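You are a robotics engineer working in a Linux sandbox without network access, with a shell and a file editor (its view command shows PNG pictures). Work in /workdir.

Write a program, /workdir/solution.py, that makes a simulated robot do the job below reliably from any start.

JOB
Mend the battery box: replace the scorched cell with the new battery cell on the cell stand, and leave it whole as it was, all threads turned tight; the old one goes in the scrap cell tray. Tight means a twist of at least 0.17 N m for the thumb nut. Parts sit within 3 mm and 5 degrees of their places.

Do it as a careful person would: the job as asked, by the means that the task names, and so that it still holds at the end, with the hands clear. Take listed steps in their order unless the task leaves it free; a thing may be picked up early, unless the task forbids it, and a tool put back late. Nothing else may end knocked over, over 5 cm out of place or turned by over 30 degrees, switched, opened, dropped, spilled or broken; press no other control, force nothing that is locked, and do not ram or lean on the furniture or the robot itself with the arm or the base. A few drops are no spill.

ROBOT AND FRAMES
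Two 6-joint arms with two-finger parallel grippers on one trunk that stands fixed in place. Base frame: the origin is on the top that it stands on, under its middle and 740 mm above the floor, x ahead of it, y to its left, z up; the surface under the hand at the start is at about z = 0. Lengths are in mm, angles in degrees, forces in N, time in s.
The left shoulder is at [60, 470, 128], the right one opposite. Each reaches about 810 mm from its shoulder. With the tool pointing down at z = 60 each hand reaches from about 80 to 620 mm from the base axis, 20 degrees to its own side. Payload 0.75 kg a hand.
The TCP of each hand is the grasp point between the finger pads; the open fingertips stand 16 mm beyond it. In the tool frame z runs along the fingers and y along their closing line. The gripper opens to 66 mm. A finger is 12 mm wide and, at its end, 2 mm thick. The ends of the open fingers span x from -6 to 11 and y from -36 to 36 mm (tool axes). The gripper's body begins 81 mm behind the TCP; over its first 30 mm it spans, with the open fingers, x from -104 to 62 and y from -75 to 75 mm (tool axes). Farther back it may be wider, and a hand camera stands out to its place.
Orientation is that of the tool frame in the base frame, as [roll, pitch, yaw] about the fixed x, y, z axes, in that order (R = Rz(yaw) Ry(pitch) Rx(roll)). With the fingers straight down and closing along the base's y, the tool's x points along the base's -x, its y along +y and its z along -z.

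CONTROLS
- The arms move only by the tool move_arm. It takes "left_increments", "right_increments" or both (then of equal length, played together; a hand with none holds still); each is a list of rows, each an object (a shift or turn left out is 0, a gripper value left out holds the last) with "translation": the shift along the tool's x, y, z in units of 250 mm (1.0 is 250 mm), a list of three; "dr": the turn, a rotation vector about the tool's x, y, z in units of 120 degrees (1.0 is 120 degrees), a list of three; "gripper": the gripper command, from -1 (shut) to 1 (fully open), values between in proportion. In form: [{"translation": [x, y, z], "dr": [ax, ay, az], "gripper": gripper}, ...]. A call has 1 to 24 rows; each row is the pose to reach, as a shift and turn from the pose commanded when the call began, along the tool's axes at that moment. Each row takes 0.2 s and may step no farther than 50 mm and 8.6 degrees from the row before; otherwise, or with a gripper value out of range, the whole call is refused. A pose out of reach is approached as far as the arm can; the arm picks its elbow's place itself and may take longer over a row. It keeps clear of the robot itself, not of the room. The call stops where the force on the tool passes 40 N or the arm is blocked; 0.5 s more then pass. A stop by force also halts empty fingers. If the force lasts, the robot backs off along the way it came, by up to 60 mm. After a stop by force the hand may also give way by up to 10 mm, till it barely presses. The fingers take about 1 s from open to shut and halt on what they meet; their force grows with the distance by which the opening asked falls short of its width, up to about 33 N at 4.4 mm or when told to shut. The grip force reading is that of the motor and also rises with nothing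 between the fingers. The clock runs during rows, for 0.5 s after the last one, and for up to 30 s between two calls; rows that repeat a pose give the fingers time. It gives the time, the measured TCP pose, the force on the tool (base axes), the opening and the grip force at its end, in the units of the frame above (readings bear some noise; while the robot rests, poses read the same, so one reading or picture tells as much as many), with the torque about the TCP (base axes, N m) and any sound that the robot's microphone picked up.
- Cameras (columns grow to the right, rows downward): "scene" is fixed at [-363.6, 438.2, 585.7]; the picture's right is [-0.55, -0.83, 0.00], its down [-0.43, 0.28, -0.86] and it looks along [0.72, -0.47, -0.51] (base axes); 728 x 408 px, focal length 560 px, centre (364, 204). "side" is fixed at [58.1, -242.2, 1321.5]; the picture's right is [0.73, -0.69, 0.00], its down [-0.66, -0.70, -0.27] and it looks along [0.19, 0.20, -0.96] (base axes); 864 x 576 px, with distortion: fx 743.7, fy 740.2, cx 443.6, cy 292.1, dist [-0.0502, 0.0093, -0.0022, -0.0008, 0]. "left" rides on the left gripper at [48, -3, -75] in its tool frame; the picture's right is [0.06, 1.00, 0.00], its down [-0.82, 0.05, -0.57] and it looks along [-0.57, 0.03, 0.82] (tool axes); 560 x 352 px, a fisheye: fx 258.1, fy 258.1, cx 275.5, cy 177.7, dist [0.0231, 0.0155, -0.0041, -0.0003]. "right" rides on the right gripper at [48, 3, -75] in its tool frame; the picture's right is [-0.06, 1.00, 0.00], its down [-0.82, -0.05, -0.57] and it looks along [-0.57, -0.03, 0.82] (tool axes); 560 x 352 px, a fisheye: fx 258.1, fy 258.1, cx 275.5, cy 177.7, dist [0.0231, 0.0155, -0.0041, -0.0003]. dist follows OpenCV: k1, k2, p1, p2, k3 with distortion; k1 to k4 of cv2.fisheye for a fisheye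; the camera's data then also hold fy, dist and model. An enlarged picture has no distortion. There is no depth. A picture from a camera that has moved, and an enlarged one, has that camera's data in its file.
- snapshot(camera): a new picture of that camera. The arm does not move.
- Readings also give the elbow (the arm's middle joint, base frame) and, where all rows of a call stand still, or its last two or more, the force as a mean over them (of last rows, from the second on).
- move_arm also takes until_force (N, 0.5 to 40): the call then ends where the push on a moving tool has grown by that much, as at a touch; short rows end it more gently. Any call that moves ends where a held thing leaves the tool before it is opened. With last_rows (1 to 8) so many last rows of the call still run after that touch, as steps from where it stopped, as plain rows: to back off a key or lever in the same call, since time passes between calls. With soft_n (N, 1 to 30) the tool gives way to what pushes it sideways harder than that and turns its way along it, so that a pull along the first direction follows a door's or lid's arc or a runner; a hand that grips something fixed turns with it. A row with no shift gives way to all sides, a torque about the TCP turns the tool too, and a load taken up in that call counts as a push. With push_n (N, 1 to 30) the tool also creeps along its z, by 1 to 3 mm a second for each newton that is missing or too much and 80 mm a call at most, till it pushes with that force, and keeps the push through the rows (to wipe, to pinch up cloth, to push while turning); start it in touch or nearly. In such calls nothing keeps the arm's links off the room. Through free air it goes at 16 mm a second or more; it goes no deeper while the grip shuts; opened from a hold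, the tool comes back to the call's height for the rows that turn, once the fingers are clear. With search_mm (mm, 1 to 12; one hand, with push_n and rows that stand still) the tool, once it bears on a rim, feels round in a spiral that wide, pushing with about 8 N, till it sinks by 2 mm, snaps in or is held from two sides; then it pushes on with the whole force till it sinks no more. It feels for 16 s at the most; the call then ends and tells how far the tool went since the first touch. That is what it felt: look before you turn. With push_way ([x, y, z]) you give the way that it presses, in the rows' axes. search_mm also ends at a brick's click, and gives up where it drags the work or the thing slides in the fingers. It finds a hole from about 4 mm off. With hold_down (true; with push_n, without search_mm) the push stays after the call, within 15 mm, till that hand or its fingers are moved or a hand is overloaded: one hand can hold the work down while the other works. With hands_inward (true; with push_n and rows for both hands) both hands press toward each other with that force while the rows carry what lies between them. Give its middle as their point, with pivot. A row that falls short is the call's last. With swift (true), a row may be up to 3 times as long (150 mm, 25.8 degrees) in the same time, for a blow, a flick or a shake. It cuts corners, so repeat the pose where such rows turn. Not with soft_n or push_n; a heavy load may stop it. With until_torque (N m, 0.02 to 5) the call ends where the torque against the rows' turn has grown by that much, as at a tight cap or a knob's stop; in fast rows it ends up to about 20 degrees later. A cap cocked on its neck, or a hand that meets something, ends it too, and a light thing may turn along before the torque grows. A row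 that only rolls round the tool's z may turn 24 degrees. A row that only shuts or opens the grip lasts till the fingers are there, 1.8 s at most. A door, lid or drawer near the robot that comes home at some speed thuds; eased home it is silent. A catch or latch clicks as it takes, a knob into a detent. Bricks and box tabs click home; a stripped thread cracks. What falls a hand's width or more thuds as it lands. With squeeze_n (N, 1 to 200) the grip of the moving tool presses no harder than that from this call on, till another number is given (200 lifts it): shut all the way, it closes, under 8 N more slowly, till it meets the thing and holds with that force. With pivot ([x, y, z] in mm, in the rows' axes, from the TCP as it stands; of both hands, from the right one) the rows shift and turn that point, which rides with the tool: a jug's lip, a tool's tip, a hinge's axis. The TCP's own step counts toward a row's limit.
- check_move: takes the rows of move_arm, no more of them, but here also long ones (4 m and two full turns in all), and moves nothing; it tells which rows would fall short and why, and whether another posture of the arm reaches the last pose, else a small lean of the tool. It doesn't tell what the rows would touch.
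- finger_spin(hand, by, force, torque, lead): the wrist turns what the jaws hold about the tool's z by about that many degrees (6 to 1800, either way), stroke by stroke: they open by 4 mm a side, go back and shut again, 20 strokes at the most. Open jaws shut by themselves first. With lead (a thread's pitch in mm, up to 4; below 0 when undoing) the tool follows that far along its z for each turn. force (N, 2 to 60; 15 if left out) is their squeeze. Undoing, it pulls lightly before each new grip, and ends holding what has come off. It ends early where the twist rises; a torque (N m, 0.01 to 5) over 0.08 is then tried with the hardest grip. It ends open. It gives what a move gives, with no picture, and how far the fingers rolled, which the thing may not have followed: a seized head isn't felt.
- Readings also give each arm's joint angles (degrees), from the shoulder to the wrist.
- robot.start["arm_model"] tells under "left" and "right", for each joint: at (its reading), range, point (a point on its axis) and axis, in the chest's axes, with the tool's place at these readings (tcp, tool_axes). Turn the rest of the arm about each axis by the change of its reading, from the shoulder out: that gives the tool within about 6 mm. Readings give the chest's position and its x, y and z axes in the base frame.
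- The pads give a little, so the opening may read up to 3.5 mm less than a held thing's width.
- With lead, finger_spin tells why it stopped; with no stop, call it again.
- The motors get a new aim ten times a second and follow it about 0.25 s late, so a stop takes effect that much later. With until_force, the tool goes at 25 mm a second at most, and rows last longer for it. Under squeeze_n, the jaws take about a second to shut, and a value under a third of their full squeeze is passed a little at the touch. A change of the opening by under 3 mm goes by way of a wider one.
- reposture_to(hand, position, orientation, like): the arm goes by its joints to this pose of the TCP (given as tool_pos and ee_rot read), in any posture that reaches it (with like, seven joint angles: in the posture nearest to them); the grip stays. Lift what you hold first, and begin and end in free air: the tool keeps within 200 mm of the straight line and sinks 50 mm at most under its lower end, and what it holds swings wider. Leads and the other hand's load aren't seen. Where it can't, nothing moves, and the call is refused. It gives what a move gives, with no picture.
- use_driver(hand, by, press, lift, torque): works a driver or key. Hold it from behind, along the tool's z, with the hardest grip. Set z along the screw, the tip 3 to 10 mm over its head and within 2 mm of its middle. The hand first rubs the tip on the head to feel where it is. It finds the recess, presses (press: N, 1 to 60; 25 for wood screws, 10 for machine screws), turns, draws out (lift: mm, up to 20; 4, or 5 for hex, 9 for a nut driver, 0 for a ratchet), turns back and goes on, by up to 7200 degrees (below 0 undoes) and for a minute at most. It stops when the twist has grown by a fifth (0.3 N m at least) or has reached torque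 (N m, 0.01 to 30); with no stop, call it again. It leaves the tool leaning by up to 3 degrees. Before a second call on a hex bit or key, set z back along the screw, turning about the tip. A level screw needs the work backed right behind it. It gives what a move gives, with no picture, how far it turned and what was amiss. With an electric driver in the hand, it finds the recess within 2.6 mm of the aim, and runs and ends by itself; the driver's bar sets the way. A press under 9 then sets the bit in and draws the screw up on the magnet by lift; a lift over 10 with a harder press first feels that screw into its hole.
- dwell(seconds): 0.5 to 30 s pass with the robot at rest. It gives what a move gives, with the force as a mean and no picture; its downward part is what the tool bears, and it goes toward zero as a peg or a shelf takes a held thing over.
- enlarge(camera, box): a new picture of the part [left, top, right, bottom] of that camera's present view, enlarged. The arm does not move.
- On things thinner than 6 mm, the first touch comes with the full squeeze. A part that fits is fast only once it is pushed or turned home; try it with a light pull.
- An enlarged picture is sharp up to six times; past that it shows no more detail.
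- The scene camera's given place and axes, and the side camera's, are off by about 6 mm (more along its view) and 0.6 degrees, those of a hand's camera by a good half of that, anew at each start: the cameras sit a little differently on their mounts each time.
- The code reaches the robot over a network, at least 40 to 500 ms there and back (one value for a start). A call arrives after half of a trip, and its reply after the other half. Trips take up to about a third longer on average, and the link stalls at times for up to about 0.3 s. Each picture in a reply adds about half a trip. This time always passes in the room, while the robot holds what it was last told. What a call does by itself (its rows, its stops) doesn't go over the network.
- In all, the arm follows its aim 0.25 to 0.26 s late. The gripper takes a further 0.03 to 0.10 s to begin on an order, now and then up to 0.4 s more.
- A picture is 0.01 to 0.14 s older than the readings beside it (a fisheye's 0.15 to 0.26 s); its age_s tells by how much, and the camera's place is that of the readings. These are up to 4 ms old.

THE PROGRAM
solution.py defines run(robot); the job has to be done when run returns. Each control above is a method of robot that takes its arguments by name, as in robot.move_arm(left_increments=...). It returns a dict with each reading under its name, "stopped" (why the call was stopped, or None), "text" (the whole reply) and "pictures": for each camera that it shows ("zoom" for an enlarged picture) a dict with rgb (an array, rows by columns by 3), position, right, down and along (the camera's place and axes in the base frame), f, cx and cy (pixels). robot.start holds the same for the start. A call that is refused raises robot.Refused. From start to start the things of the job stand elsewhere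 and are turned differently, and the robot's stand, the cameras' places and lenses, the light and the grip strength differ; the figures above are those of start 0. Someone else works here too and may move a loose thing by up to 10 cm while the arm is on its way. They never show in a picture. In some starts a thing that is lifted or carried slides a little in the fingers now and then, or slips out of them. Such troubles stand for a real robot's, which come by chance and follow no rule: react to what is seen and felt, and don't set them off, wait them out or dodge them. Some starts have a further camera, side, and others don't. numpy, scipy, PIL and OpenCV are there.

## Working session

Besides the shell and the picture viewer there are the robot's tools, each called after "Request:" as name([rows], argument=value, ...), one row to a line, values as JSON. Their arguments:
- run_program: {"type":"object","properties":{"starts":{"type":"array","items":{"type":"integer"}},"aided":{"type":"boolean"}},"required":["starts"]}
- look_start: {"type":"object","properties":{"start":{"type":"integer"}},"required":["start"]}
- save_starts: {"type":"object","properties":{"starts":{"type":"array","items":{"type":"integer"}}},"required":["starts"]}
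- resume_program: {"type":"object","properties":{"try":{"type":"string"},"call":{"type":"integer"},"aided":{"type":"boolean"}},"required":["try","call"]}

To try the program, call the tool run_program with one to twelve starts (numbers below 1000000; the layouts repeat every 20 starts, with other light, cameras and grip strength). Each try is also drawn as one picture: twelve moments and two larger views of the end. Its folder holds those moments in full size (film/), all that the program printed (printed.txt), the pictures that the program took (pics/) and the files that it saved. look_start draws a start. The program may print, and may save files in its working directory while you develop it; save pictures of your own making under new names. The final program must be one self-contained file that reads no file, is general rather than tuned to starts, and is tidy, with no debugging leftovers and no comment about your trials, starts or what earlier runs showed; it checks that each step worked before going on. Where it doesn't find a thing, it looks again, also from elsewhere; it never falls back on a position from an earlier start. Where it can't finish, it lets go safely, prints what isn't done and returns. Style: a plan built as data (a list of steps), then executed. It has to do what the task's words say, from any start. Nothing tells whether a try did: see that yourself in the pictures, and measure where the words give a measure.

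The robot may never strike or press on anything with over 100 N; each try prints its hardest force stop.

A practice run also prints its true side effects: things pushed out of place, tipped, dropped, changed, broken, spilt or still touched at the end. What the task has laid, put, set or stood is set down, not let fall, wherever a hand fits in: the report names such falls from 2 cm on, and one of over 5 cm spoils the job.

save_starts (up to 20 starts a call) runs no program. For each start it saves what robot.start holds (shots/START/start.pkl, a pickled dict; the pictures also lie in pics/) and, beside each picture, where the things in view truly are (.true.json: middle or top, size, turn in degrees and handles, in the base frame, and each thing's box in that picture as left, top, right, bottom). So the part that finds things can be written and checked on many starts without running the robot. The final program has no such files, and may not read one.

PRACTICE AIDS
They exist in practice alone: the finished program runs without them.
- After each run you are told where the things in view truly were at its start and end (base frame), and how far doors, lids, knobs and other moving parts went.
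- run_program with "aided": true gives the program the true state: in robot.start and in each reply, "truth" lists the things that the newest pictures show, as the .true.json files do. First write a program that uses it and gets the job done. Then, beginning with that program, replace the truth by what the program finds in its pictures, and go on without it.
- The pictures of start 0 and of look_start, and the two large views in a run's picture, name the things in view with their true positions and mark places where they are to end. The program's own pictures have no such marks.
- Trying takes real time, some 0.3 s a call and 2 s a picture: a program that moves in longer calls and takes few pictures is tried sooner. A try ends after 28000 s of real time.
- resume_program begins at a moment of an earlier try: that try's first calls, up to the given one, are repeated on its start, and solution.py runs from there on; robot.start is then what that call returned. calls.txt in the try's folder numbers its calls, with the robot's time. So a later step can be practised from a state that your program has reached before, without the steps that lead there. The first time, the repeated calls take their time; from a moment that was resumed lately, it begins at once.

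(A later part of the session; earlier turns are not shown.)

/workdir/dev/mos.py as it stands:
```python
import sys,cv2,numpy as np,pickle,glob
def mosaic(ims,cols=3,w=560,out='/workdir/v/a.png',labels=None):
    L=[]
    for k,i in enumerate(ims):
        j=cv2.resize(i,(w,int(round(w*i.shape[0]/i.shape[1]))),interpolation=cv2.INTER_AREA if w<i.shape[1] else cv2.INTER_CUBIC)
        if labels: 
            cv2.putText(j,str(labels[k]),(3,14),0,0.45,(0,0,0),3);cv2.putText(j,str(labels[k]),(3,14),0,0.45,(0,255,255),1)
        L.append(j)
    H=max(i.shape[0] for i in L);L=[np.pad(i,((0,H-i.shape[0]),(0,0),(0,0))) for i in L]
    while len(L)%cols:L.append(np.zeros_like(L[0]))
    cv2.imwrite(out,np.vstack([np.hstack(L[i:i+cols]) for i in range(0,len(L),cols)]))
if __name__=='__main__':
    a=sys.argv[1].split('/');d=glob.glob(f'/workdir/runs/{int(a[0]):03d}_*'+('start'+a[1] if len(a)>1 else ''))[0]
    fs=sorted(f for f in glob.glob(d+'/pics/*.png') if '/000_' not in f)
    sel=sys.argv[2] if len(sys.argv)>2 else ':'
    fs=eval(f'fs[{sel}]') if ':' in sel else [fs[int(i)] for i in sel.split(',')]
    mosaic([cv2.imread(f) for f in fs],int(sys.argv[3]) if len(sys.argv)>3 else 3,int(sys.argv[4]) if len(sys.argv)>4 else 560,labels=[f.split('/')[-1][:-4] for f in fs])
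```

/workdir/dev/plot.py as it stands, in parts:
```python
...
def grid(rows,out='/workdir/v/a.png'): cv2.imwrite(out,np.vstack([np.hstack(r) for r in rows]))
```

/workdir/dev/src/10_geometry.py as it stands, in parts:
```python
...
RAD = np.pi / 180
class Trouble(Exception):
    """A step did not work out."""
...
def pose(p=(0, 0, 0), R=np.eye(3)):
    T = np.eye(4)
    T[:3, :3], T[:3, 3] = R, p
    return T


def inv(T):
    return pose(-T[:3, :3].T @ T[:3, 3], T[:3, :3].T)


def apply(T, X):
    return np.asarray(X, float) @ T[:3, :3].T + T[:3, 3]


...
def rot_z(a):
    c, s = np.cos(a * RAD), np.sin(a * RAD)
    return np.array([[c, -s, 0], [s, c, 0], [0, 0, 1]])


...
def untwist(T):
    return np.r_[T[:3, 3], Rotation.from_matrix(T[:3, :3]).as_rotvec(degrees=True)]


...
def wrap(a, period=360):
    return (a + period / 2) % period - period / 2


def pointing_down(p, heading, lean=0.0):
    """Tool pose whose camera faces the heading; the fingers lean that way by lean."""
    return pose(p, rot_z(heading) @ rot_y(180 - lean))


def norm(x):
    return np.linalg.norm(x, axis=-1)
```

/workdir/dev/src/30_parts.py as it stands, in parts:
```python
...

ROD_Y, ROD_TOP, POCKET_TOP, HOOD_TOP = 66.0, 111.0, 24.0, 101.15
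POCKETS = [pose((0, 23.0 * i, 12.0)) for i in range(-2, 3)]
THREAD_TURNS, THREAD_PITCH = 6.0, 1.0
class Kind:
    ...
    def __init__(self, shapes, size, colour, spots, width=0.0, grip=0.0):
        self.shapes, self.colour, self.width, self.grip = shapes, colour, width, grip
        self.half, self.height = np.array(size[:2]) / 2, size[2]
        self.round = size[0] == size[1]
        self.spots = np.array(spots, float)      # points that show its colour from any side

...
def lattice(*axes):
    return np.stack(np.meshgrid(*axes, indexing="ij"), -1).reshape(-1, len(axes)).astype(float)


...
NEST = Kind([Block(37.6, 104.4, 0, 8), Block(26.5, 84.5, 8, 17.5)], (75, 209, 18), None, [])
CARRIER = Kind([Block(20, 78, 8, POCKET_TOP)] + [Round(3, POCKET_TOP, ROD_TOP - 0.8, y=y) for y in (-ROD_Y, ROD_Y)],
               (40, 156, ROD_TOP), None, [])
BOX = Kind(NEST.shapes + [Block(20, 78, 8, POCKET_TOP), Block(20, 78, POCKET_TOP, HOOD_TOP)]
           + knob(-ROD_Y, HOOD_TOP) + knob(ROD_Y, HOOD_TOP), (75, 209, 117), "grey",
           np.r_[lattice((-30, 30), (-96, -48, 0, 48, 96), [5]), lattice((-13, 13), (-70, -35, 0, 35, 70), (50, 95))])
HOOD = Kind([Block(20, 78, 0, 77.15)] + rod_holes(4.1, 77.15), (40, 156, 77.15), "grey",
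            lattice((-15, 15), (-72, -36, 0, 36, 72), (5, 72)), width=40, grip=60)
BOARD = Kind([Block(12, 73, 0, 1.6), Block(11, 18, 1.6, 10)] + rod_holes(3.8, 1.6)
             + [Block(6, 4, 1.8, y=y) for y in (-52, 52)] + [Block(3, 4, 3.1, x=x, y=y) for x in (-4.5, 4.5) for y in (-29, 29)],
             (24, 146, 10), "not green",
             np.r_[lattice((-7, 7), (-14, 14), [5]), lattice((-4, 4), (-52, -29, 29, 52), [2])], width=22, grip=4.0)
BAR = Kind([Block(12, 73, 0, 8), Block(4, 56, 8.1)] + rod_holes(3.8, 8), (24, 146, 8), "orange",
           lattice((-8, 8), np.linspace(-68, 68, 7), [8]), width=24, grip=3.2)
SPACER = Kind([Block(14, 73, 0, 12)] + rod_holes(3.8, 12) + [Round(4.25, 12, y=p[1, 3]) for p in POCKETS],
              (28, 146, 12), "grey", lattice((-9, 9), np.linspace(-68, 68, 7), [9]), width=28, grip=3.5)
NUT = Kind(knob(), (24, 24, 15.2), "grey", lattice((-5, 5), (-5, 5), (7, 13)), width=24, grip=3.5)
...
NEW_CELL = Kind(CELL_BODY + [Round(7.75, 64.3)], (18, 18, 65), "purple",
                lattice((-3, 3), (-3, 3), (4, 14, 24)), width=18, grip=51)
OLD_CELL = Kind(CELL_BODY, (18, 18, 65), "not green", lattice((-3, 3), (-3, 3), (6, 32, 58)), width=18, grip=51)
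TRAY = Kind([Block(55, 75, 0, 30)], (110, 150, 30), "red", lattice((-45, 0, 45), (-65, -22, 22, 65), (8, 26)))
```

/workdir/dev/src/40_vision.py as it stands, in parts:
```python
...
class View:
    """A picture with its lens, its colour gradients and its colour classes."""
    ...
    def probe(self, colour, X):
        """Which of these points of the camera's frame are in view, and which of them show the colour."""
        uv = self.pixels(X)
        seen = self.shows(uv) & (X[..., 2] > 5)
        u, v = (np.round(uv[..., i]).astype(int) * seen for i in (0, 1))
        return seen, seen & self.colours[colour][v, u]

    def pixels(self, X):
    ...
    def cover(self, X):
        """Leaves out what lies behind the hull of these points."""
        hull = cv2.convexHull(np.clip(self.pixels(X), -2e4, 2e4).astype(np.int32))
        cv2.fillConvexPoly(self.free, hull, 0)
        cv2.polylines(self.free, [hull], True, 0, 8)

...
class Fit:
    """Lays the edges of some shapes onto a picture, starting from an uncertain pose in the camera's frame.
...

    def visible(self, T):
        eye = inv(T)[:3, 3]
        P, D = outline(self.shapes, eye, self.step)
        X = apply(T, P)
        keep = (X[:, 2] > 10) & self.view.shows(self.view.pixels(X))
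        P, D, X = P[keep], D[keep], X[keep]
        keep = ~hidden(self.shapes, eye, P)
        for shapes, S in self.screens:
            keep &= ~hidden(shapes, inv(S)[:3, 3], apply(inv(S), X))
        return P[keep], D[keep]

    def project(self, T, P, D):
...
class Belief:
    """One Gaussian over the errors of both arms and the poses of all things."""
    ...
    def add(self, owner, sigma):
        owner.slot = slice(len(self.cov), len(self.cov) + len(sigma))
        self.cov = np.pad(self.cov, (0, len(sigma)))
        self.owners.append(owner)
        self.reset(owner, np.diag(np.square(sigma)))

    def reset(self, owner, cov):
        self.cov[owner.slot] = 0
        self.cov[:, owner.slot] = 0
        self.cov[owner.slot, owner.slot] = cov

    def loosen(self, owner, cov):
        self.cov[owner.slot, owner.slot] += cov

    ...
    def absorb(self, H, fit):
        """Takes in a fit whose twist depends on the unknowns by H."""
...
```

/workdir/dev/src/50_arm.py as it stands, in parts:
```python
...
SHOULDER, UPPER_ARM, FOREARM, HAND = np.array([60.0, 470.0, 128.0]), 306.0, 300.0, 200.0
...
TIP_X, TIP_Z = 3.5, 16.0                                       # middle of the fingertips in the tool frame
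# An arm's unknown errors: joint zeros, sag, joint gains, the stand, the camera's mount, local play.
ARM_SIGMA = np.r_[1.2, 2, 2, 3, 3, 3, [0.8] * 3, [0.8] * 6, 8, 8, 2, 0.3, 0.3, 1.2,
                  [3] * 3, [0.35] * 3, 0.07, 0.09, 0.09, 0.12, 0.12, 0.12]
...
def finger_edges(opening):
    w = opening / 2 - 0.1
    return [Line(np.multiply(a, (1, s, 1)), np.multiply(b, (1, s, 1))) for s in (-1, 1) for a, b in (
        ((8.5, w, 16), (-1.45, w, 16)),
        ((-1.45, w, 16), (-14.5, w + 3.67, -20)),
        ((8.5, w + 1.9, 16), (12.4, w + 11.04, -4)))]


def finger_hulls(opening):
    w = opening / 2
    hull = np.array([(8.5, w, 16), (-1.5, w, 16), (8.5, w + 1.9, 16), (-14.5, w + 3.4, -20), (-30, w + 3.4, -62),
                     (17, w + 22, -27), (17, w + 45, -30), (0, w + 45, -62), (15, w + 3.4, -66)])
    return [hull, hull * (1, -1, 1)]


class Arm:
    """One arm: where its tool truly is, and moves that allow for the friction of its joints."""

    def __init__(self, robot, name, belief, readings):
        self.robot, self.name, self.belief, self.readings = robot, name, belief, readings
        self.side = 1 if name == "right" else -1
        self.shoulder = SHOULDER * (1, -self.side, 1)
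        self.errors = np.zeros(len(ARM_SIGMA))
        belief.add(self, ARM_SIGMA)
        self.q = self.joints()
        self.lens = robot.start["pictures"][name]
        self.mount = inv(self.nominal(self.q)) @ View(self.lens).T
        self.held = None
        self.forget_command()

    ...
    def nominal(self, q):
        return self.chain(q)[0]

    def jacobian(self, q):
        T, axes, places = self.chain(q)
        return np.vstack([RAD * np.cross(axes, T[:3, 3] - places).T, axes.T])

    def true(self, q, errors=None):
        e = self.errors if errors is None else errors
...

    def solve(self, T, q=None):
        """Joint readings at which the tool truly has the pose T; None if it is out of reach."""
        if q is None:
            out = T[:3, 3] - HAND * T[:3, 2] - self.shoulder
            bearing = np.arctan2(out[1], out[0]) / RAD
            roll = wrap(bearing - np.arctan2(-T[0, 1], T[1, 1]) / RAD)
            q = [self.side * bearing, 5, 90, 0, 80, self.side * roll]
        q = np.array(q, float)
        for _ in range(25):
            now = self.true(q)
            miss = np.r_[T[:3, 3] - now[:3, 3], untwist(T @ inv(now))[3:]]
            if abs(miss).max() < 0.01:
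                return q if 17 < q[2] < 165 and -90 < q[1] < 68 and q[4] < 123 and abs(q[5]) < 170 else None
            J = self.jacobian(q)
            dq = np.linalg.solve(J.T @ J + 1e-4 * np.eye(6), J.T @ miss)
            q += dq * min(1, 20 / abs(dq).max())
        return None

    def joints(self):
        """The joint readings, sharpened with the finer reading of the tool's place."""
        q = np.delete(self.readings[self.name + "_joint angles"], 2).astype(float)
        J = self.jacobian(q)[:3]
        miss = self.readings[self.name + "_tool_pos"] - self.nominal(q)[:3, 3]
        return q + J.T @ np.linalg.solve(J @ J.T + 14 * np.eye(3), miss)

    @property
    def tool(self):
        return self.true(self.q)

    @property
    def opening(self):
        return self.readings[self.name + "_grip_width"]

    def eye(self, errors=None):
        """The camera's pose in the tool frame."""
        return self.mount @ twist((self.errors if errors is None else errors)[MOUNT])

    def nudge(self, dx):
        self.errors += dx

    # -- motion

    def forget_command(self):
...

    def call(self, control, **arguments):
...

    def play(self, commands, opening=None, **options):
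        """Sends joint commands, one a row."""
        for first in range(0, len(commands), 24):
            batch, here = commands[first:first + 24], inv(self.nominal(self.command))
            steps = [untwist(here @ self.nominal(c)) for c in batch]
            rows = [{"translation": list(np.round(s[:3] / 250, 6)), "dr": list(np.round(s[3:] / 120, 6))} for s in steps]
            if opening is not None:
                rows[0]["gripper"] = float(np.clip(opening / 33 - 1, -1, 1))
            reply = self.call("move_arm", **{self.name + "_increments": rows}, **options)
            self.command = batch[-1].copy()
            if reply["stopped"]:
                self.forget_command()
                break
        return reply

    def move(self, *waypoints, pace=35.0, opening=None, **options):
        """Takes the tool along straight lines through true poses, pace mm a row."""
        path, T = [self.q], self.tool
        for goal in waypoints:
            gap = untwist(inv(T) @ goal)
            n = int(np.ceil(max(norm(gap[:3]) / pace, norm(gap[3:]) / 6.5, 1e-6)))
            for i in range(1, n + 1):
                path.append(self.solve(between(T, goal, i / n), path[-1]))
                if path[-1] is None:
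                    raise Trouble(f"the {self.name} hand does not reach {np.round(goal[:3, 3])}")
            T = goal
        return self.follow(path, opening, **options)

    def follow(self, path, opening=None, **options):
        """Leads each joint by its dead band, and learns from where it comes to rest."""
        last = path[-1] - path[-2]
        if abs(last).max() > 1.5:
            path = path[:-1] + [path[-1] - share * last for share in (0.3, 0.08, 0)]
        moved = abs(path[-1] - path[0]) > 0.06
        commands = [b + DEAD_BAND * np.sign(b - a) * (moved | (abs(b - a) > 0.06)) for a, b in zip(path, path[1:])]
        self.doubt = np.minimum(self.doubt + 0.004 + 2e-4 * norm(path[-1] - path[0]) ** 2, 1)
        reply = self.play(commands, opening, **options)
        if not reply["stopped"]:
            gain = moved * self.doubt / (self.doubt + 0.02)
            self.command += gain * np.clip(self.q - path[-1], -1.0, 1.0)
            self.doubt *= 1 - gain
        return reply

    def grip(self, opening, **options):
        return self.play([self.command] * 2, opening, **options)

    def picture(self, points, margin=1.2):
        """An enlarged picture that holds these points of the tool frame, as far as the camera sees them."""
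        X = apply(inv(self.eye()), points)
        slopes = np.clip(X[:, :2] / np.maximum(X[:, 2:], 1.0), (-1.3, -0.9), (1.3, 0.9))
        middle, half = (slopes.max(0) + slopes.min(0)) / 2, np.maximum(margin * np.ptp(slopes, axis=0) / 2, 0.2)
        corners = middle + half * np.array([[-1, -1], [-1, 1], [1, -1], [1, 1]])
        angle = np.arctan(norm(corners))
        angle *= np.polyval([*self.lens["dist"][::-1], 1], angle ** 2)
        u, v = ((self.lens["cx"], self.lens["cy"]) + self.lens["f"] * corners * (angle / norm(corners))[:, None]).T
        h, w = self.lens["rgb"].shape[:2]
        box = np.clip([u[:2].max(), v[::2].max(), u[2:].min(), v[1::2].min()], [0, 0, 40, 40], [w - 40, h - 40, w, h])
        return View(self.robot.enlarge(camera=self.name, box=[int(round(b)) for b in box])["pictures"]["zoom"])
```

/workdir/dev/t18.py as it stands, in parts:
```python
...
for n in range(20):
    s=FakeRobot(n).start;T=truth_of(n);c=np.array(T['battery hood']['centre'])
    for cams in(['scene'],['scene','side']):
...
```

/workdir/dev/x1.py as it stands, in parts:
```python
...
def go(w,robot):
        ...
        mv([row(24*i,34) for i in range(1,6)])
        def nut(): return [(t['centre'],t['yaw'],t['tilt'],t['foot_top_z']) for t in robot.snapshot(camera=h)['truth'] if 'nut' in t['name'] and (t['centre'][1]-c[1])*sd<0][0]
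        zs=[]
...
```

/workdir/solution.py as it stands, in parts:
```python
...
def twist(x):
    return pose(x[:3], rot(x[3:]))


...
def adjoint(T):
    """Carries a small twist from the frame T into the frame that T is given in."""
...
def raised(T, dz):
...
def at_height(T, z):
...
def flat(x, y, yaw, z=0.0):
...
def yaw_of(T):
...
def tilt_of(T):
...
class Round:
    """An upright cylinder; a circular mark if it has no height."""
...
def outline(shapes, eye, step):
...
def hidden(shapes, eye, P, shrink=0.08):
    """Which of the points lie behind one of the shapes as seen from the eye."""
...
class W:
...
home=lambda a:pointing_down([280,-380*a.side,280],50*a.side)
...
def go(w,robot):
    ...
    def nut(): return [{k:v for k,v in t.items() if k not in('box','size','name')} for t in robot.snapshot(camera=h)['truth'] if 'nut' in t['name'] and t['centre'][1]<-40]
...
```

```bash
cd /workdir && ls runs/006_start18 runs/007_start10 runs/008_start10 | head -30; sed "s/'foot_top_z'/z/; s/'centre'/c/" runs/008_start10/printed.txt | cut -c1-200 | head -32
```

```text
runs/006_start18:
calls.txt
film
film.png
log.pkl
pics
printed.txt
solution.py

runs/007_start10:
calls.txt
film
film.png
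log.pkl
pics
printed.txt
solution.py

runs/008_start10:
calls.txt
film
film.png
log.pkl
pics
printed.txt
solution.py
0 right fingers sup 0.99 138 [-0.77 -0.54  0.23 -0.16 -0.13 -0.59] [3.03 3.05 3.01 0.35 0.35 0.35] 0.25s
1 right fingers sup 0.99 138 [ 0.2   0.   -0.41 -0.03 -0.02 -0.01] [0.12 0.11 0.23 0.14 0.2  0.15] 0.01s
2 right box sup 0.81 1001 [ -7.3  -12.17  -1.65  -1.57   1.41   1.36] [27.41 28.77 23.87  4.05  3.3   3.45] 0.45s
3 right box sup 0.87 985 [-0.32 -0.39 -1.01 -0.24  0.21 -0.07] [2.37 1.76 2.52 0.35 0.27 0.56] 0.14s
4 right box sup 0.78 1164 [ 0.15  0.64  0.11  0.2   0.04 -0.06] [1.34 1.36 1.24 0.25 0.21 0.27] 0.20s
5 right box sup 0.93 918 [-0.03  0.57  0.12  0.09 -0.09  0.07] [1.1  1.18 1.08 0.2  0.16 0.16] 0.12s
6 right box sup 0.93 825 [ 0.03 -0.08 -0.04 -0.01 -0.02  0.03] [0.67 0.77 0.7  0.14 0.11 0.11] 0.20s
7 right box sup 0.90 809 [-0.    0.25 -0.23  0.03  0.08 -0.02] [0.65 0.77 0.71 0.14 0.1  0.12] 0.15s
err [-1.64 -0.74  0.04  0.3  -0.36 -0.05]
err [ 1.53  1.08  2.87 -0.05  0.2  -0.03]
err [ 0.35 -0.18  0.33  0.02  0.04 -0.03]
90.5 [-0.23, -0.02, -0.2] 22.9 33.0 ([210.0, -107.0, 109.0], -86.0, 0, [101.0, 116.0])
85.5 [-0.27, -0.04, -0.18] 22.9 33.6 ([210.0, -107.0, 109.0], -81.0, 0, [101.0, 116.0])
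80.9 [-0.35, 0.05, -0.12] 22.9 33.3 ([210.0, -107.0, 109.0], -76.0, 0, [101.0, 116.0])
75.6 [-0.36, 0.0, -0.13] 22.9 32.9 ([210.0, -107.0, 109.0], -71.0, 0, [101.0, 116.0])
70.3 [-0.3, -0.03, -0.11] 22.9 33.0 ([210.0, -107.0, 109.0], -66.0, 0, [101.0, 116.0])
65.5 [-0.07, -0.04, -0.14] 22.9 32.7 ([210.0, -107.0, 109.0], -61.0, 0, [101.0, 116.0])
(['t: 49.6'], None) 33.8 [ 0.27  0.81 -0.29] [-0.7, -1.0, -0.2] ([210.0, -107.0, 109.0], 177.0, 0, [102.0, 117.0])
(['t: 55.7'], None) 33.8 [ 0.04  0.23 -0.87] [-0.7, 0.0, 0.4] ([210.0, -107.0, 110.0], 54.0, 0, [102.0, 117.0])
(['t: 61.7'], None) 33.7 [ 0.2   0.08 -1.63] [0.8, 0.9, 0.7] ([210.0, -107.0, 111.0], -68.0, 0, [103.0, 118.0])
(['t: 68.6'], None) 33.5 [ 0.49  0.65 -2.35] [-0.1, -1.1, -0.4] ([210.0, -107.0, 111.0], 168.0, 0, [104.0, 119.0])
(['t: 74.6'], None) 34.4 [ 0.23  0.12 -2.85] [-1.2, -1.7, -0.3] ([210.0, -107.0, 112.0], 45.0, 0, [104.0, 119.0])
(['t: 80.6'], None) 34.2 [-0.21 -0.36 -3.15] [0.0, 0.4, -0.9] ([210.0, -107.0, 113.0], -77.0, 0, [105.0, 120.0])
(['t: 87.6'], None) 34.4 [ 0.08  0.96 -4.01] [-0.3, -0.1, -0.2] ([210.0, -107.0, 113.0], 160.0, 0, [106.0, 121.0])
(['t: 93.7'], None) 34.4 [-0.24 -0.4  -4.69] [-0.7, -2.6, -0.3] ([210.0, -107.0, 114.0], 38.0, 0, [106.0, 121.0])
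(['t: 99.7'], None) 33.7 [ 0.09  0.44 -5.23] [-0.5, -1.8, 0.4] ([210.0, -106.0, 115.0], -85.0, 0, [107.0, 122.0])
(['t: 106.6'], None) 33.7 [-0.39 -0.4  -5.97] [-0.9, -1.1, -0.8] ([210.0, -107.0, 115.0], 152.0, 0, [107.0, 122.0])
(['t: 112.6'], None) 33.8 [-0.66 -0.43 -6.41] [0.5, 3.3, -0.1] ([210.0, -107.0, 115.0], 28.0, 0, [107.0, 122.0])
(['t: 118.6'], None) 33.8 [-0.68 -0.51 -5.58] [2.5, 5.2, 1.9] ([210.0, -107.0, 115.0], -94.0, 0, [107.0, 122.0])
    {'name': 'battery cell', c: [155.0, -224.0, 33.0], 'size': [18.0, 18.0, 65.0], 'yaw': 30.0, 'tilt': 0, z: [0.0, 65.0]}
    {'name': 'battery hood', c: [210.0, -41.0, 63.0], 'size': [156.0, 40.0, 77.0], 'yaw': -90.0, 'tilt': 0, z: [24.0, 101.0]}
    {'name': 'thumb nut', c: [210.0, 25.0, 109.0], 'size': [24.0, 24.0, 15.0], 'yaw': -90.0, 'tilt': 0, z: [101.0, 116.0]}
```

```bash
cd /workdir/dev && python3 - <<'E'
import re
p='src/50_arm.py';s=open(p).read()
s=s.replace("[0.8] * 6, 8, 8, 2, 0.3, 0.3, 1.2,","[0.8] * 6, 10, 10, 2, 0.3, 0.3, 1.2,")
s=s.replace("""            out = T[:3, 3] - HAND * T[:3, 2] - self.shoulder
            bearing = np.arctan2(out[1], out[0]) / RAD
            roll = wrap(bearing - np.arctan2(-T[0, 1], T[1, 1]) / RAD)
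            q = [self.side * bearing, 5, 90, 0, 80, self.side * roll]
""","""            _, bearing, swivel = self.polar(T @ pose((0, 0, -HAND)))
            q = [self.side * bearing, 5, 90, 0, 80, -self.side * swivel]
""")
s=s.replace('''    def solve(self, T, q=None):''','''    def polar(self, T):
        """Distance and bearing of a tool pose from the shoulder, and its heading beyond that bearing."""
        out = T[:2, 3] - self.shoulder[:2]
        bearing = np.arctan2(out[1], out[0]) / RAD
        return norm(out), bearing, wrap(heading_of(T) - bearing)

    def from_polar(self, distance, bearing, swivel, z):
        return pointing_down((*self.shoulder[:2] + distance * rot_z(bearing)[:2, 0], z), bearing + swivel)

    def solve(self, T, q=None):''')
s=s.replace('''    def eye(self, errors=None):''','''    @property
    def push(self):
        return self.readings[self.name + "_wrist_force"][2]

    @property
    def torque(self):
        """The wrist's torque in the sense that tightens a nut, with the joint's friction in it."""
        return self.readings[self.name + "_moment"][2]

    def eye(self, errors=None):''')
s=s.replace('''    def move(self, *waypoints, pace=35.0, opening=None, **options):''','''    def move(self, *waypoints, pace=35.0, **options):''')
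s=s.replace("return self.follow(path, opening, **options)","return self.follow(path, **options)")
s=s.replace('''    def follow(self, path, opening=None, **options):
        """Leads each joint by its dead band, and learns from where it comes to rest."""''','''    def follow(self, path, opening=None, touching=False):
        """Leads each joint by its dead band and, in free air, learns from where it comes to rest."""''')
s=s.replace('''        reply = self.play(commands, opening, **options)
        if not reply["stopped"]:
''','''        self.play(commands, opening)
        if not touching:
''')
s=s.replace('''            self.doubt *= 1 - gain
        return reply
''','''            self.doubt *= 1 - gain
''')
s=s.replace("        return self.follow(path, **options)","        self.follow(path, **options)")
a=s.index("    def play(self");b=s.index("    def move(self")
s=s[:a]+'''    def send(self, steps, openings, **options):
        """One call of rows, each a twist from the commanded pose; openings maps rows to jaw openings."""
        rows = [{"translation": list(np.round(s[:3] / 250, 6)), "dr": list(np.round(s[3:] / 120, 6))} for s in steps]
        for i, opening in openings.items():
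            if opening is not None:
                rows[i]["gripper"] = float(np.clip(opening / 33 - 1, -1, 1))
        stopped = self.call("move_arm", **{self.name + "_increments": rows}, **options)["stopped"]
        if stopped:
            self.forget_command()
        if self.held and self.opening < self.held.kind.width - 6:
            raise Trouble(f"the {self.held.name} has left the {self.name} hand")
        if stopped and not options:
            raise Trouble(stopped)
        return stopped

    def play(self, commands, opening=None):
        """Sends joint commands, one a row."""
        for first in range(0, len(commands), 24):
            batch, here = commands[first:first + 24], inv(self.nominal(self.command))
            self.command = batch[-1].copy()
            self.send([untwist(here @ self.nominal(c)) for c in batch], {0: opening})

'''+s[b:]
s=s.replace('''    def grip(self, opening, **options):
        return self.play([self.command] * 2, opening, **options)
''','''    def grip(self, opening):
        self.play([self.command] * 2, opening)

    def relax(self):
        self.play([self.q] * 2)

    def roll(self, angle, pace=23.5, lead=0.0, jaws=(None, None), **options):
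        """Turns the hand about its fingers, following a thread's lead; jaws are the openings before and after."""
        n = int(abs(angle) / pace) + 1
        shares = np.r_[[0] * (jaws[0] is not None), np.arange(1, n + 1) / n, 1, 1]
        screw = np.array([0, 0, lead * angle / 360, 0, 0, angle])
        self.command += np.linalg.solve(self.jacobian(self.q), np.r_[screw[2] * self.nominal(self.q)[:3, 2], 0, 0, 0])
        self.command[5] += self.side * angle
        return self.send(np.outer(shares, screw), {0: jaws[0], -1: jaws[1]}, **options)

    # -- the hand's camera

    def snapshot(self):
        self.call("dwell", seconds=0.5)
        return self.aligned(self.robot.snapshot(camera=self.name)["pictures"][self.name])

    def aligned(self, picture):
        """The picture as a view from where the camera truly is, without the fingers."""
        view = View(picture)
        view.T = self.tool @ self.eye()
        for hull in finger_hulls(self.opening):
            view.cover(apply(inv(self.eye()), hull))
        return view
''')
s=s.replace('''        return View(self.robot.enlarge(camera=self.name, box=[int(round(b)) for b in box])["pictures"]["zoom"])''','''        self.call("dwell", seconds=0.5)
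        return self.aligned(self.robot.enlarge(camera=self.name, box=[int(round(b)) for b in box])["pictures"]["zoom"])''')
s=s.replace('''class Arm:''','''def hand_bulk(opening):
    """Points all over the underside of the hand, in the tool frame."""
    fingers = np.vstack(finger_hulls(opening))
    return np.vstack([fingers, (fingers + np.roll(fingers, 3, 0)) / 2, lattice((35, 65), (-18, 18), [-62]),
                      lattice(np.linspace(-104, 62, 8), np.linspace(-75, 75, 7), [-81])])


class Arm:''')
open(p,'w').write(s)
p='src/10_geometry.py';s=open(p).read()
s=s.replace('''def norm(x):''','''def heading_of(T):
    return np.arctan2(-T[0, 1], T[1, 1]) / RAD


def norm(x):''')
open(p,'w').write(s)
E
grep -h "enlarge" ../runs/016_start10/calls.txt | head -3; ls ../runs/016_start10/pics | tail -8; cat $(ls ../runs/016_start10/pics/*zoom.json | tail -2 | head -1); cat $(ls ../runs/016_start10/pics/*right.json | tail -1)
```

```text
4 7.4 s enlarge
6 9.9 s enlarge
8 12.7 s enlarge
222_right.json
222_right.png
224_right.json
224_right.png
227_right.json
227_right.png
229_right.json
229_right.png
{"position": [-219.5, -524.6, 629.5], "right": [0.8268, -0.5625, 0.0], "down": [-0.3349, -0.4922, -0.8034], "along": [0.452, 0.6643, -0.5954], "f": 8864.9, "cx": -988.0, "cy": -572.0, "age_s": 0.056}{"position": [208.7, -160.0, 202.8], "right": [-0.9928, 0.1161, 0.0299], "down": [0.1145, 0.8441, 0.5239], "along": [0.0356, 0.5235, -0.8513], "f": 258.1, "cx": 275.5, "cy": 177.7, "fy": 258.1, "dist": [0.0231, 0.0155, -0.0041, -0.0003], "model": "fisheye", "age_s": 0.194}
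```

```bash
cd /workdir/dev && cat > src/55_relief.py <<'E'
# ---------------------------------------------------------------- the table

class Relief:
    """How high things stand on the table, on a grid."""

    STEP, CORNER, SIZE, CEILING = 10.0, np.array([-300.0, -750.0]), (105, 151), 280.0

    def __init__(self, heights=None):
        self.heights = np.full(self.SIZE, self.CEILING) if heights is None else heights

    @classmethod
    def carved(cls, views, known):
        """All but the known things. Space counts as free where the green top was seen through it."""
        levels = np.arange(0, cls.CEILING + 1, 20)
        points = lattice(*(c + cls.STEP * np.arange(n) for c, n in zip(cls.CORNER, cls.SIZE)), levels)
        free = points[:, 2] == cls.CEILING
        for view in views:
            free[~free] = view.probe("green", apply(inv(view.T), points[~free]))[1]
        relief = cls(levels[free.reshape(*cls.SIZE, -1).argmax(2)])
        for thing in known:
            relief.heights[relief.footprint(apply(thing.world, thing.kind.bulk(20)))] = 0
        depth = cls.STEP * cv2.distanceTransform(np.uint8(relief.heights > 0), cv2.DIST_L2, 3)
        relief.heights = np.minimum(relief.heights, 10 + 4 * depth)
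        for z in range(40, 320, 20):
            radius = POLE_RADIUS if z > 100 else POLE_FOOT
            relief.stand(outline([Round(radius, z + radius / 2, x=POLE_SLOPE * max(z - 80, 0))], np.zeros(3), 9)[0])
        return relief

    def footprint(self, points):
        mask = np.zeros(self.SIZE, np.uint8)
        cells = np.round((points[:, :2] - self.CORNER) / self.STEP)[:, ::-1].astype(np.int32)
        return cv2.fillConvexPoly(mask, cv2.convexHull(cells), 1) > 0

    def stand(self, points):
        self.heights = np.maximum(self.heights, self.footprint(points) * points[:, 2].max())

    def furnished(self, things, margin):
        """With these things standing on it, and all made wider by the margin."""
        relief = Relief(self.heights)
        for thing in things:
            relief.stand(apply(thing.world, thing.kind.bulk()))
        size = 2 * int(margin / self.STEP) + 1
        return Relief(cv2.dilate(relief.heights, cv2.getStructuringElement(cv2.MORPH_ELLIPSE, (size, size))))

    def at(self, points):
        cells = np.clip(np.round((points[..., :2] - self.CORNER) / self.STEP).astype(int), 0, np.subtract(self.SIZE, 1))
        return self.heights[cells[..., 0], cells[..., 1]]

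    def clearance(self, points):
        """How far the points lie above what stands on the table."""
        heights = self.at(points)
        return np.where(heights > 0, points[..., 2] - heights, 1e3).min(-1)


def route(arm, goal, bulk, relief):
    """Waypoints from above the tool to above the goal, over what lies between or nearer the shoulder round it."""
    ends = np.array([[*arm.polar(T), T[2, 3], *untwist(inv(pointing_down(T[:3, 3], heading_of(T))) @ T)]
                     for T in (arm.tool, goal)])
    length = norm(goal[:2, 3] - arm.tool[:2, 3])
    shares = np.linspace(0, 1, 2 + int(max(length / 25, abs(np.diff(ends[:, 1] + ends[:, 2])[0]) / 12)))
    floor = np.minimum(TRAVEL_HEIGHT, 20 + 2 * length * np.minimum(shares, 1 - shares))
    routes = []
    for bend in (0, 0.25, 0.5):
        knots = ends[0] + np.outer(shares, ends[1] - ends[0])
        knots[:, 0] = np.maximum(knots[:, 0] - bend * length * np.sin(np.pi * shares), np.minimum(knots[:, 0], 220))
        poses = [arm.from_polar(*knot[:4]) @ twist(knot[4:]) for knot in knots]
        points = np.array([apply(T, bulk) for T in poses])
        need = knots[:, 3] + np.maximum(HEADROOM - relief.clearance(points), floor - points[..., 2].min(1))
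        arch = np.minimum(np.maximum.accumulate(need), np.maximum.accumulate(need[::-1])[::-1])
        heights = np.maximum(arch, knots[:, 3])
        routes.append((heights.max() + 0.3 * bend * length, [at_height(T, z) for T, z in zip(poses, heights)]))
    for _, poses in sorted(routes, key=lambda r: r[0]):
        if all(arm.solve(T) is not None for T in poses):
            return poses
    raise Trouble(f"the {arm.name} hand has no free way to {np.round(goal[:3, 3])}")


E
cat > src/60_bench.py <<'E'
# ---------------------------------------------------------------- the bench: where things are

# How far a thing may have shifted between two looks, as a rule and at worst (its own axes; mm, degrees).
DRIFT = {"fixed": ([0] * 6, [0] * 6),
         "box": ([0.6, 0.6, 0.2, 0.15, 0.3, 0.3], [2.5, 2.5, 5, 2, 2, 2]),
         "hand": ([0.3, 1, 1, 1, 0.4, 0.4], [1, 7, 7, 9, 2, 2]),
         "table": ([1.5, 1.5, 0, 0, 0, 1], [9, 9, 0.5, 0.5, 0.5, 7])}
DRIFT["tray"] = DRIFT["table"]


class Thing:
    """A part with its pose T: in the tool frame while a hand holds it, else in the base frame."""

    def __init__(self, name, kind, belief, seat=None):
        self.name, self.kind, self.seat = name, kind, seat
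        self.T, self.place, self.holder = None, None, None
        belief.add(self, np.zeros(6))

    @property
    def world(self):
        return self.holder.tool @ self.T if self.holder else self.T

    def nudge(self, dx):
        if self.place:
            self.T = self.T @ twist(dx)

    def spread(self, sigma):
        """A covariance for its pose, from sigmas along its own axes set level."""
        level = np.eye(3) if self.holder else self.T[:3, :3].T @ rot_z(yaw_of(self.T))
        A = adjoint(pose(R=level)) * sigma
        return A @ A.T


class Bench:
    """Both arms, the things, and the ways of seeing them."""

    def __init__(self, robot):
        self.robot, self.belief, self.relief = robot, Belief(), Relief()
        readings = dict(robot.start)
        self.arms = [Arm(robot, name, self.belief, readings) for name in ("right", "left")]
        self.things = {name: Thing(name, kind, self.belief, seat) for name, kind, seat in INVENTORY}
        self.nest, self.carrier = self.things["nest"], self.things["carrier"]
        self.overviews = []

    def note(self, thing, place, T=None, sigma=np.zeros(6), holder=None):
        """Takes it that the thing is at a new place; at None, it has to be looked for."""
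        if thing.holder:
            thing.T, thing.holder.held = thing.world, None
        thing.place, thing.holder, thing.T = place, holder, thing.T if T is None else T
        if holder:
            holder.held = thing
        self.belief.reset(thing, thing.spread(sigma))

    def seat_of(self, thing):
        return self.carrier.T @ thing.seat

    def standing(self, margin, but=()):
        things = [t for t in self.things.values() if t.place and not t.holder and t not in but]
        return self.relief.furnished(things, margin)

    def travel(self, arm, goal, opening=None):
        bulk = hand_bulk(max(arm.opening, opening or 0))
        if arm.held:
            bulk = np.vstack([bulk, apply(arm.held.T, arm.held.kind.bulk())])
        way = route(arm, goal, bulk, self.standing(20))
        if way[0][2, 3] > arm.tool[2, 3] + 4:
            arm.move(way[0], pace=20)
        arm.move(*way[1:], opening=opening)
        if way[-1][2, 3] > goal[2, 3] + 1:
            arm.move(goal, pace=20)

    # -- measuring

    def sighting(self, arm, T, holder=None):
        """The pose T in the arm's camera, and how that depends on the arms' errors."""
        def seen(errors):
            camera = arm.true(arm.q, errors[arm]) @ arm.eye(errors[arm])
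            return inv(camera) @ (holder.true(holder.q, errors[holder]) @ T if holder else T)

        errors = {a: a.errors for a in self.arms}
        Z, H = seen(errors), np.zeros((6, len(self.belief.cov)))
        for a in {arm, holder or arm}:
            nudges = 0.01 * np.eye(len(ARM_SIGMA))
            H[:, a.slot] = np.transpose([100 * untwist(inv(Z) @ seen({**errors, a: a.errors + d})) for d in nudges])
        return Z, H

    def screens(self, view, but):
        return [(t.kind.shapes, inv(view.T) @ t.world) for t in self.things.values() if t.place and t is not but]

    def measure(self, arm, thing, view):
        """Looks for the thing about where it should be; what is seen corrects its pose and the arm's errors."""
        view.T = arm.tool @ arm.eye()
        Z, H = self.sighting(arm, thing.T, thing.holder)
        H[:, thing.slot] = np.eye(6)
        screens, drifts = self.screens(view, thing), [thing.spread(sigma) for sigma in DRIFT[thing.place]]
        step = max(1.0, 4 * Z[2, 3] / view.f)
        fits = [Fit(view, thing.kind.shapes, Z, H @ self.belief.cov @ H.T + d, screens, step) for d in drifts]
        choice = int(fits[1].support > fits[0].support + 0.08)
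        if fits[choice].support < 0.5 or not fits[choice].shows(thing.kind):
            return False
        self.belief.loosen(thing, drifts[choice])
        self.belief.absorb(H, fits[choice])
        return True

    def look(self, arm, *things, margin=1.25):
        """Measures the things in one picture; tells whether the last one was seen."""
        points = np.vstack([apply(inv(arm.tool) @ t.world, t.kind.bulk(8, 40)) for t in things])
        view = arm.picture(points, margin)
        return [self.measure(arm, thing, view) for thing in things][-1]

    def expect(self, arm, thing):
        """Looks at a thing that no hand holds; if it isn't there, it counts as lost."""
        if not self.look(arm, *[self.nest] * (thing.place == "box"), thing):
            if thing.place != "box":
                self.note(thing, None)
            raise Trouble(f"the {thing.name} is not seen where it should be")

    def sight_fingers(self, arm):
        """Finds how the camera sits on the hand."""
        for opening in (30, 60):
            arm.grip(opening)
            edges = finger_edges(arm.opening)
            view = arm.picture(outline(edges, None, 5)[0], 1.4)
            view.free[:] = 1
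            Z, H = self.sighting(arm, np.eye(4), arm)
            fit = Fit(view, edges, Z, H @ self.belief.cov @ H.T)
            if fit.support < 0.7:
                raise Trouble(f"the {arm.name} fingers are not seen")
            self.belief.absorb(H, fit)

    # -- searching

    def overview(self, arm):
        self.overviews.append((arm, arm.snapshot(), arm.q))

    def overview_pictures(self):
        for arm, view, q in self.overviews:
            view.T = arm.true(q) @ arm.eye()
        return [view for _, view, _ in self.overviews]

    def nearest_arm(self, T):
        return min(self.arms, key=lambda arm: arm.polar(T)[0])

    def face(self, arm, T, height, aside=0.0):
        """Brings the hand's camera to look down on a place."""
        distance, bearing, _ = arm.polar(T)
        for short in range(int(0.25 * height), 400, 25):
            goal = arm.from_polar(max(distance - short, 180), bearing + aside, -3 * aside, height)
            if arm.solve(raised(goal, 20)) is not None and self.standing(30).clearance(apply(goal, hand_bulk(66))) > 0:
                return self.travel(arm, goal, 66)

    def find(self, thing):
        """Looks for a loose thing: round its last place, then from other sides, then all over the table."""
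        if thing.T is not None:
            last = thing.T
            arm = self.nearest_arm(last)
            for height, aside in ((190, 0), (240, 12), (240, -12)):
                self.face(arm, last, height, aside)
                if self.find_in(thing, [arm.snapshot()], last[:2, 3], 170):
                    return
        for arm in self.arms:
            for station in arm.stations:
                self.travel(arm, station, 66)
                if self.find_in(thing, [arm.snapshot()], *WORK_AREA):
                    return
        raise Trouble(f"the {thing.name} is nowhere to be seen")

    def find_in(self, thing, views, centre, radius):
        """Takes a close look at what might be the thing in these views."""
        last = thing.T
        others = Relief(np.zeros(Relief.SIZE)).furnished([t for t in self.things.values() if t.place == "table"], 0)
        for score, T in search(thing.kind, views, centre, radius, count=3):
            if score > 0.3 and others.at(T[:3, 3]) == 0:
                if last is not None and T[:3, 0] @ last[:3, 0] < 0:
                    T = T @ flat(0, 0, 180)
                arm = self.nearest_arm(T)
                self.use(arm)
                self.face(arm, T, 70 + thing.kind.height + thing.kind.half[0])
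                self.note(thing, "table", T, [4, 4, 0.1, 0.1, 0.1, 4])
                if self.look(arm, thing):
                    return True
                self.note(thing, None, last)
        return False

    def use(self, arm):
        """Takes the other hand out of this one's way."""
        for other in self.arms:
            if other is not arm and norm(other.tool[:3, 3] - other.home[:3, 3]) > 60:
                self.travel(other, other.home)


E
cat > src/70_skills.py <<'E'
# ---------------------------------------------------------------- picking and placing

def grip_pose(arm, kind, T, offset=TIP_X):
    """The tool pose that grips a part at T, with the part's middle at the tool's x = offset."""
    return T @ pointing_down((0, 0, kind.grip + TIP_Z), 90 * arm.side) @ pose((-offset, 0, 0))


def reaches(arm, G, lift):
    distance, bearing, swivel = arm.polar(G)
    return abs(swivel) < 150 and distance > 170 and all(
        arm.solve(pose((*8 * rot_z(bearing)[:2, 0], dz)) @ G) is not None for dz in (0, lift))


def reaches_seat(bench, arm, thing):
    return reaches(arm, grip_pose(arm, thing.kind, bench.seat_of(thing)), ROD_TOP + HEADROOM - thing.seat[2, 3])


def best_turn(bench, arm, thing, T):
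    """Of the turns that leave a thing on the table as it is, the one that gives the hand most room."""
    kind, relief, rated = thing.kind, bench.standing(10, [thing]), []
    for turn in range(0, 360, 20 if kind.round else 180):
        G = grip_pose(arm, kind, T @ flat(0, 0, turn))
        if reaches(arm, G, 40):
            room = min(relief.clearance(apply(G, hand_bulk(kind.gape))), 10)
            rated.append((room - (abs(arm.polar(G)[2]) if kind.round else turn) / 50, turn))
    return T @ flat(0, 0, max(rated)[1]) if rated else None


def can_pick(bench, arm, thing):
    return reaches_seat(bench, arm, thing) if thing.place == "box" else best_turn(bench, arm, thing, thing.T) is not None


def descend(arm, G, heights):
    for height in heights:
        arm.move(raised(G, height), pace=max(3, abs(arm.tool[2, 3] - G[2, 3] - height) / 5))


def press(arm, G, heights):
    """Goes down in stages until the hand bears on something; tells whether it does."""
    free = arm.push
    for height in heights:
        arm.move(raised(G, height), pace=3, touching=True)
        lag = arm.tool[2, 3] - G[2, 3] - height
        if lag > 3.5 or lag > 0.8 and arm.push > free + 5:
            return True
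    return False


def straddle(bench, arm, thing, offset=TIP_X):
    """Brings the open fingers round the thing."""
    kind = thing.kind
    above = kind.height - kind.grip + 20
    bench.travel(arm, raised(grip_pose(arm, kind, thing.T, -20), above + 10), kind.gape)
    bench.expect(arm, thing)
    for _ in range(4):
        G = grip_pose(arm, kind, thing.T, offset)
        descend(arm, G, (above, 13, 6, 0))
        bench.expect(arm, thing)
        miss = abs(inv(grip_pose(arm, kind, thing.T, offset)) @ arm.tool)[:3, 3]
        if (miss < (1.3, 1.3, 1.2)).all():
            return
        above = 20
    if (miss > 2.5).any():
        raise Trouble(f"the hand does not come to rest at the {thing.name}")


def take_hold(bench, arm, thing):
    arm.grip(0)
    if abs(arm.opening + 1 - thing.kind.width) > 2.6:
        arm.grip(thing.kind.gape)
        raise Trouble(f"the grip on the {thing.name} has the wrong width")
    held = inv(arm.tool) @ thing.T
    held[1, 3] = 0
    bench.note(thing, "hand", held, [0.5, 1, 1, 1, 1, 1], arm)


def let_go(bench, arm, place, T, sigma):
    thing = arm.held
    arm.relax()
    bench.note(thing, place, T, sigma)
    arm.grip(thing.kind.gape)
    arm.move(raised(arm.tool, thing.kind.height - thing.kind.grip + 22), pace=8)


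def look_in_hand(bench, arm, *others):
    if not any(bench.look(arm, *others, arm.held, margin=margin) for margin in (1.25, 1.8)):
        raise Trouble(f"the {arm.held.name} is not seen between the fingers")


def pick(bench, arm, thing):
    bench.use(arm)
    if thing.place == "box":
        return (unscrew if thing.kind is NUT else draw_out)(bench, arm, thing)
    bench.note(thing, thing.place, best_turn(bench, arm, thing, thing.T), [2, 2, 0.1, 0.1, 0.1, 1])
    straddle(bench, arm, thing)
    take_hold(bench, arm, thing)
    arm.move(raised(arm.tool, 20), pace=6)
    look_in_hand(bench, arm)


def draw_out(bench, arm, thing):
    """Lifts a part off the rods or out of its pocket, and gives way if it jams."""
    straddle(bench, arm, thing)
    take_hold(bench, arm, thing)
    G = arm.tool
    for height in np.arange(4, entry_of(thing) + 14, 7):
        arm.move(raised(G, height), pace=3, touching=True)
        if G[2, 3] + height - arm.tool[2, 3] > 5 and arm.push < -8:
            press(arm, G, np.arange(arm.tool[2, 3] - G[2, 3], -5, -4))
            let_go(bench, arm, "box", bench.seat_of(thing), DRIFT["box"][1])
            raise Trouble(f"the {thing.name} jams")
    arm.move(raised(G, ROD_TOP + HEADROOM - thing.seat[2, 3]), pace=8)
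    look_in_hand(bench, arm)


def free_spot(bench, arm, thing, arms):
    """A pose on the bare table that all these arms reach, out of the way of the work."""
    kind, relief = thing.kind, bench.standing(20, [thing])
    places = lattice(np.arange(-60, 520, 10), np.arange(-560, 561, 10), [0])
    spans = {a: norm(places[:, :2] - a.shoulder[:2]) for a in bench.arms}
    cost = sum(spans[a] for a in arms) + 0.8 * norm(places - bench.nest.T[:3, 3])
    cost += sum(2 * np.maximum(660 - spans[a], 0) for a in bench.arms if a not in arms)
    cost += sum(6 * np.maximum(90 + kind.half[1] - norm(places - t.T[:3, 3]), 0)
                for t in bench.things.values() if t.place == "table" and t.kind is NEW_CELL and t is not thing)
    options = []
    for turn in (0,) if kind.round else (0, 30, -30, 60, -60, 90):
        foot = apply(flat(0, 0, turn), kind.bulk(8)[::2])
        bare = (relief.at(places[:, None] + foot).max(1) == 0) & (spans[arm] > 210)
        options += [(cost[i] + 0.4 * abs(turn), *places[i, :2], turn) for i in np.flatnonzero(bare)]
    for _, x, y, turn in sorted(options)[:400]:
        turned = [best_turn(bench, a, thing, flat(x, y, turn)) for a in arms]
        if all(T is not None and relief.clearance(apply(grip_pose(a, kind, T), hand_bulk(kind.gape))) > 0
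               for a, T in zip(arms, turned)):
            return turned[arms.index(arm)]
    raise Trouble(f"there is no room on the table for the {thing.name}")


def set_down(bench, arm, spot, place="table"):
    thing = arm.held
    bench.travel(arm, raised(spot, 30) @ inv(thing.T))
    look_in_hand(bench, arm)
    G = spot @ inv(thing.T)
    descend(arm, G, (22, 15, 9))
    if not press(arm, G, (5, 2, -1, -4, -7, -10, -13)) or thing.world[2, 3] > spot[2, 3] + 6:
        raise Trouble(f"the {thing.name} does not meet the {place} where it should")
    let_go(bench, arm, place, flat(*thing.world[:2, 3], yaw_of(thing.world), spot[2, 3]), [2, 2, 0.1, 0.1, 0.1, 1])
    bench.expect(arm, thing)


def bring(bench, thing, arms):
    """Gets the thing into one of these hands, by way of the table if only the other one reaches it."""
    if not arms:
        raise Trouble(f"no hand reaches the place for the {thing.name}")
    while thing.holder not in arms:
        if thing.holder:
            set_down(bench, thing.holder, free_spot(bench, thing.holder, thing, bench.arms))
        elif not thing.place:
            bench.find(thing)
        else:
            able = [arm for arm in bench.arms if can_pick(bench, arm, thing)]
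            if not able:
                raise Trouble(f"no hand reaches the {thing.name}")
            pick(bench, min(able, key=lambda arm: (arm not in arms, arm.polar(thing.T)[0])), thing)
    return thing.holder


def entry_of(thing):
    """How far above its seat a part meets the rods or the rim of its pocket."""
    if thing.kind in (NEW_CELL, OLD_CELL):
        return POCKET_TOP - thing.seat[2, 3]
    return ROD_TOP - (HOOD_TOP - 3 if thing.kind is HOOD else thing.seat[2, 3])


def sight_rods(bench, arm, thing):
    """Holds the part aside, so that one picture shows both it and where it has to go."""
    over = at_height(bench.seat_of(thing), ROD_TOP + HEADROOM + 4) @ inv(thing.T)
    aside = (-22 * (thing.kind is NUT), 0, 0) if thing.kind.round else (35, 3.5 * thing.kind.half[0] * arm.side, 0)
    bench.travel(arm, over @ pose(aside))
    look_in_hand(bench, arm)
    if not bench.look(arm, bench.nest, *[bench.things["hood"]] * (thing.kind is NUT), bench.carrier, margin=1.05):
        raise Trouble("the carrier is not seen in its nest")
    arm.move(at_height(bench.seat_of(thing), ROD_TOP + HEADROOM + 4) @ inv(thing.T), pace=12)


def insert(bench, arm, thing):
    """Lowers a held part to its seat; where it bears on a rim instead, it is lifted and tried a little aside."""
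    entry = entry_of(thing)
    sight_rods(bench, arm, thing)
    for dx, dy in ((0, 0), (0, 0), (0, 1.3), (0, -1.3), (1.3, 0), (-1.3, 0)):
        descend(arm, flat(dx, dy, 0) @ bench.seat_of(thing) @ inv(thing.T), [entry + 21, entry + 15])
        look_in_hand(bench, arm, bench.nest)
        G = flat(dx, dy, 0) @ bench.seat_of(thing) @ inv(thing.T)
        descend(arm, G, entry + np.array([10, 6, 2.5]))
        press(arm, G, np.r_[np.arange(entry - 1.5, 0, -5), -2, -5, -8])
        look_in_hand(bench, arm, bench.nest)
        if thing.world[2, 3] - bench.seat_of(thing)[2, 3] < min(entry / 2, 3):
            return let_go(bench, arm, "box", bench.seat_of(thing), DRIFT["box"][0])
        arm.move(raised(G, entry + 6), pace=4, touching=True)
    raise Trouble(f"the {thing.name} does not go in")


def check_seated(bench, arm, thing, seat):
    bench.expect(arm, thing)
    miss = inv(seat) @ thing.T
    if norm(miss[:3, 3]) > 2.7 or tilt_of(miss) > 4.5:
        raise Trouble(f"the {thing.name} does not sit in its place")


# ---------------------------------------------------------------- the thumb nuts

STROKE, NUT_GAPE = 234.0, 34.0
TIGHT, TIGHT_ENOUGH = 0.27, 0.21        # N m: the twist aimed at, and the least accepted where the fingers slip


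def regrip(arm, swivel):
    """Lets go of the nut, turns the hand to this angle from the middle of its range, and grips again."""
    arm.roll(swivel - arm.side * arm.command[5], jaws=(NUT_GAPE, 0))
    if abs(arm.opening + 1 - NUT.width) > 2:
        arm.grip(NUT.gape)
        raise Trouble("the fingers have missed the nut")


def unscrew(bench, arm, nut):
    hood = bench.things["hood"]
    straddle(bench, arm, nut, offset=0)
    swivel = arm.side * arm.command[5]
    turns = (bench.seat_of(nut)[2, 3] - nut.T[2, 3]) / THREAD_PITCH
    for stroke in range(int(np.ceil((max(turns, 0.5) + 0.7) * 360 / STROKE))):
        regrip(arm, STROKE / 2)
        arm.roll(-STROKE, lead=THREAD_PITCH * (stroke * STROKE < turns * 360))
    regrip(arm, swivel + 60)
    arm.roll(-60)
    bench.note(nut, "box", bench.seat_of(nut))
    take_hold(bench, arm, nut)
    G = arm.tool
    descend(arm, G, (4, 8))
    if not bench.look(arm, hood) or apply(hood.T @ inv(hood.seat), nut.seat[:3, 3])[2] > nut.seat[2, 3] + 2.5:
        press(arm, G, (4, 0, -3))
        let_go(bench, arm, "box", nut.world, DRIFT["box"][1])
        raise Trouble(f"the {nut.name} has not come off")
    descend(arm, G, [25])
    look_in_hand(bench, arm)


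def run_down(bench, arm, nut):
    """Spins the nut down till it bears on the hood, the last turn slowly."""
    straddle(bench, arm, nut, offset=0)
    turns = (nut.T[2, 3] - HOOD_TOP) / THREAD_PITCH
    while turns > -2.5:
        regrip(arm, -STROKE / 2)
        turns -= STROKE / 360
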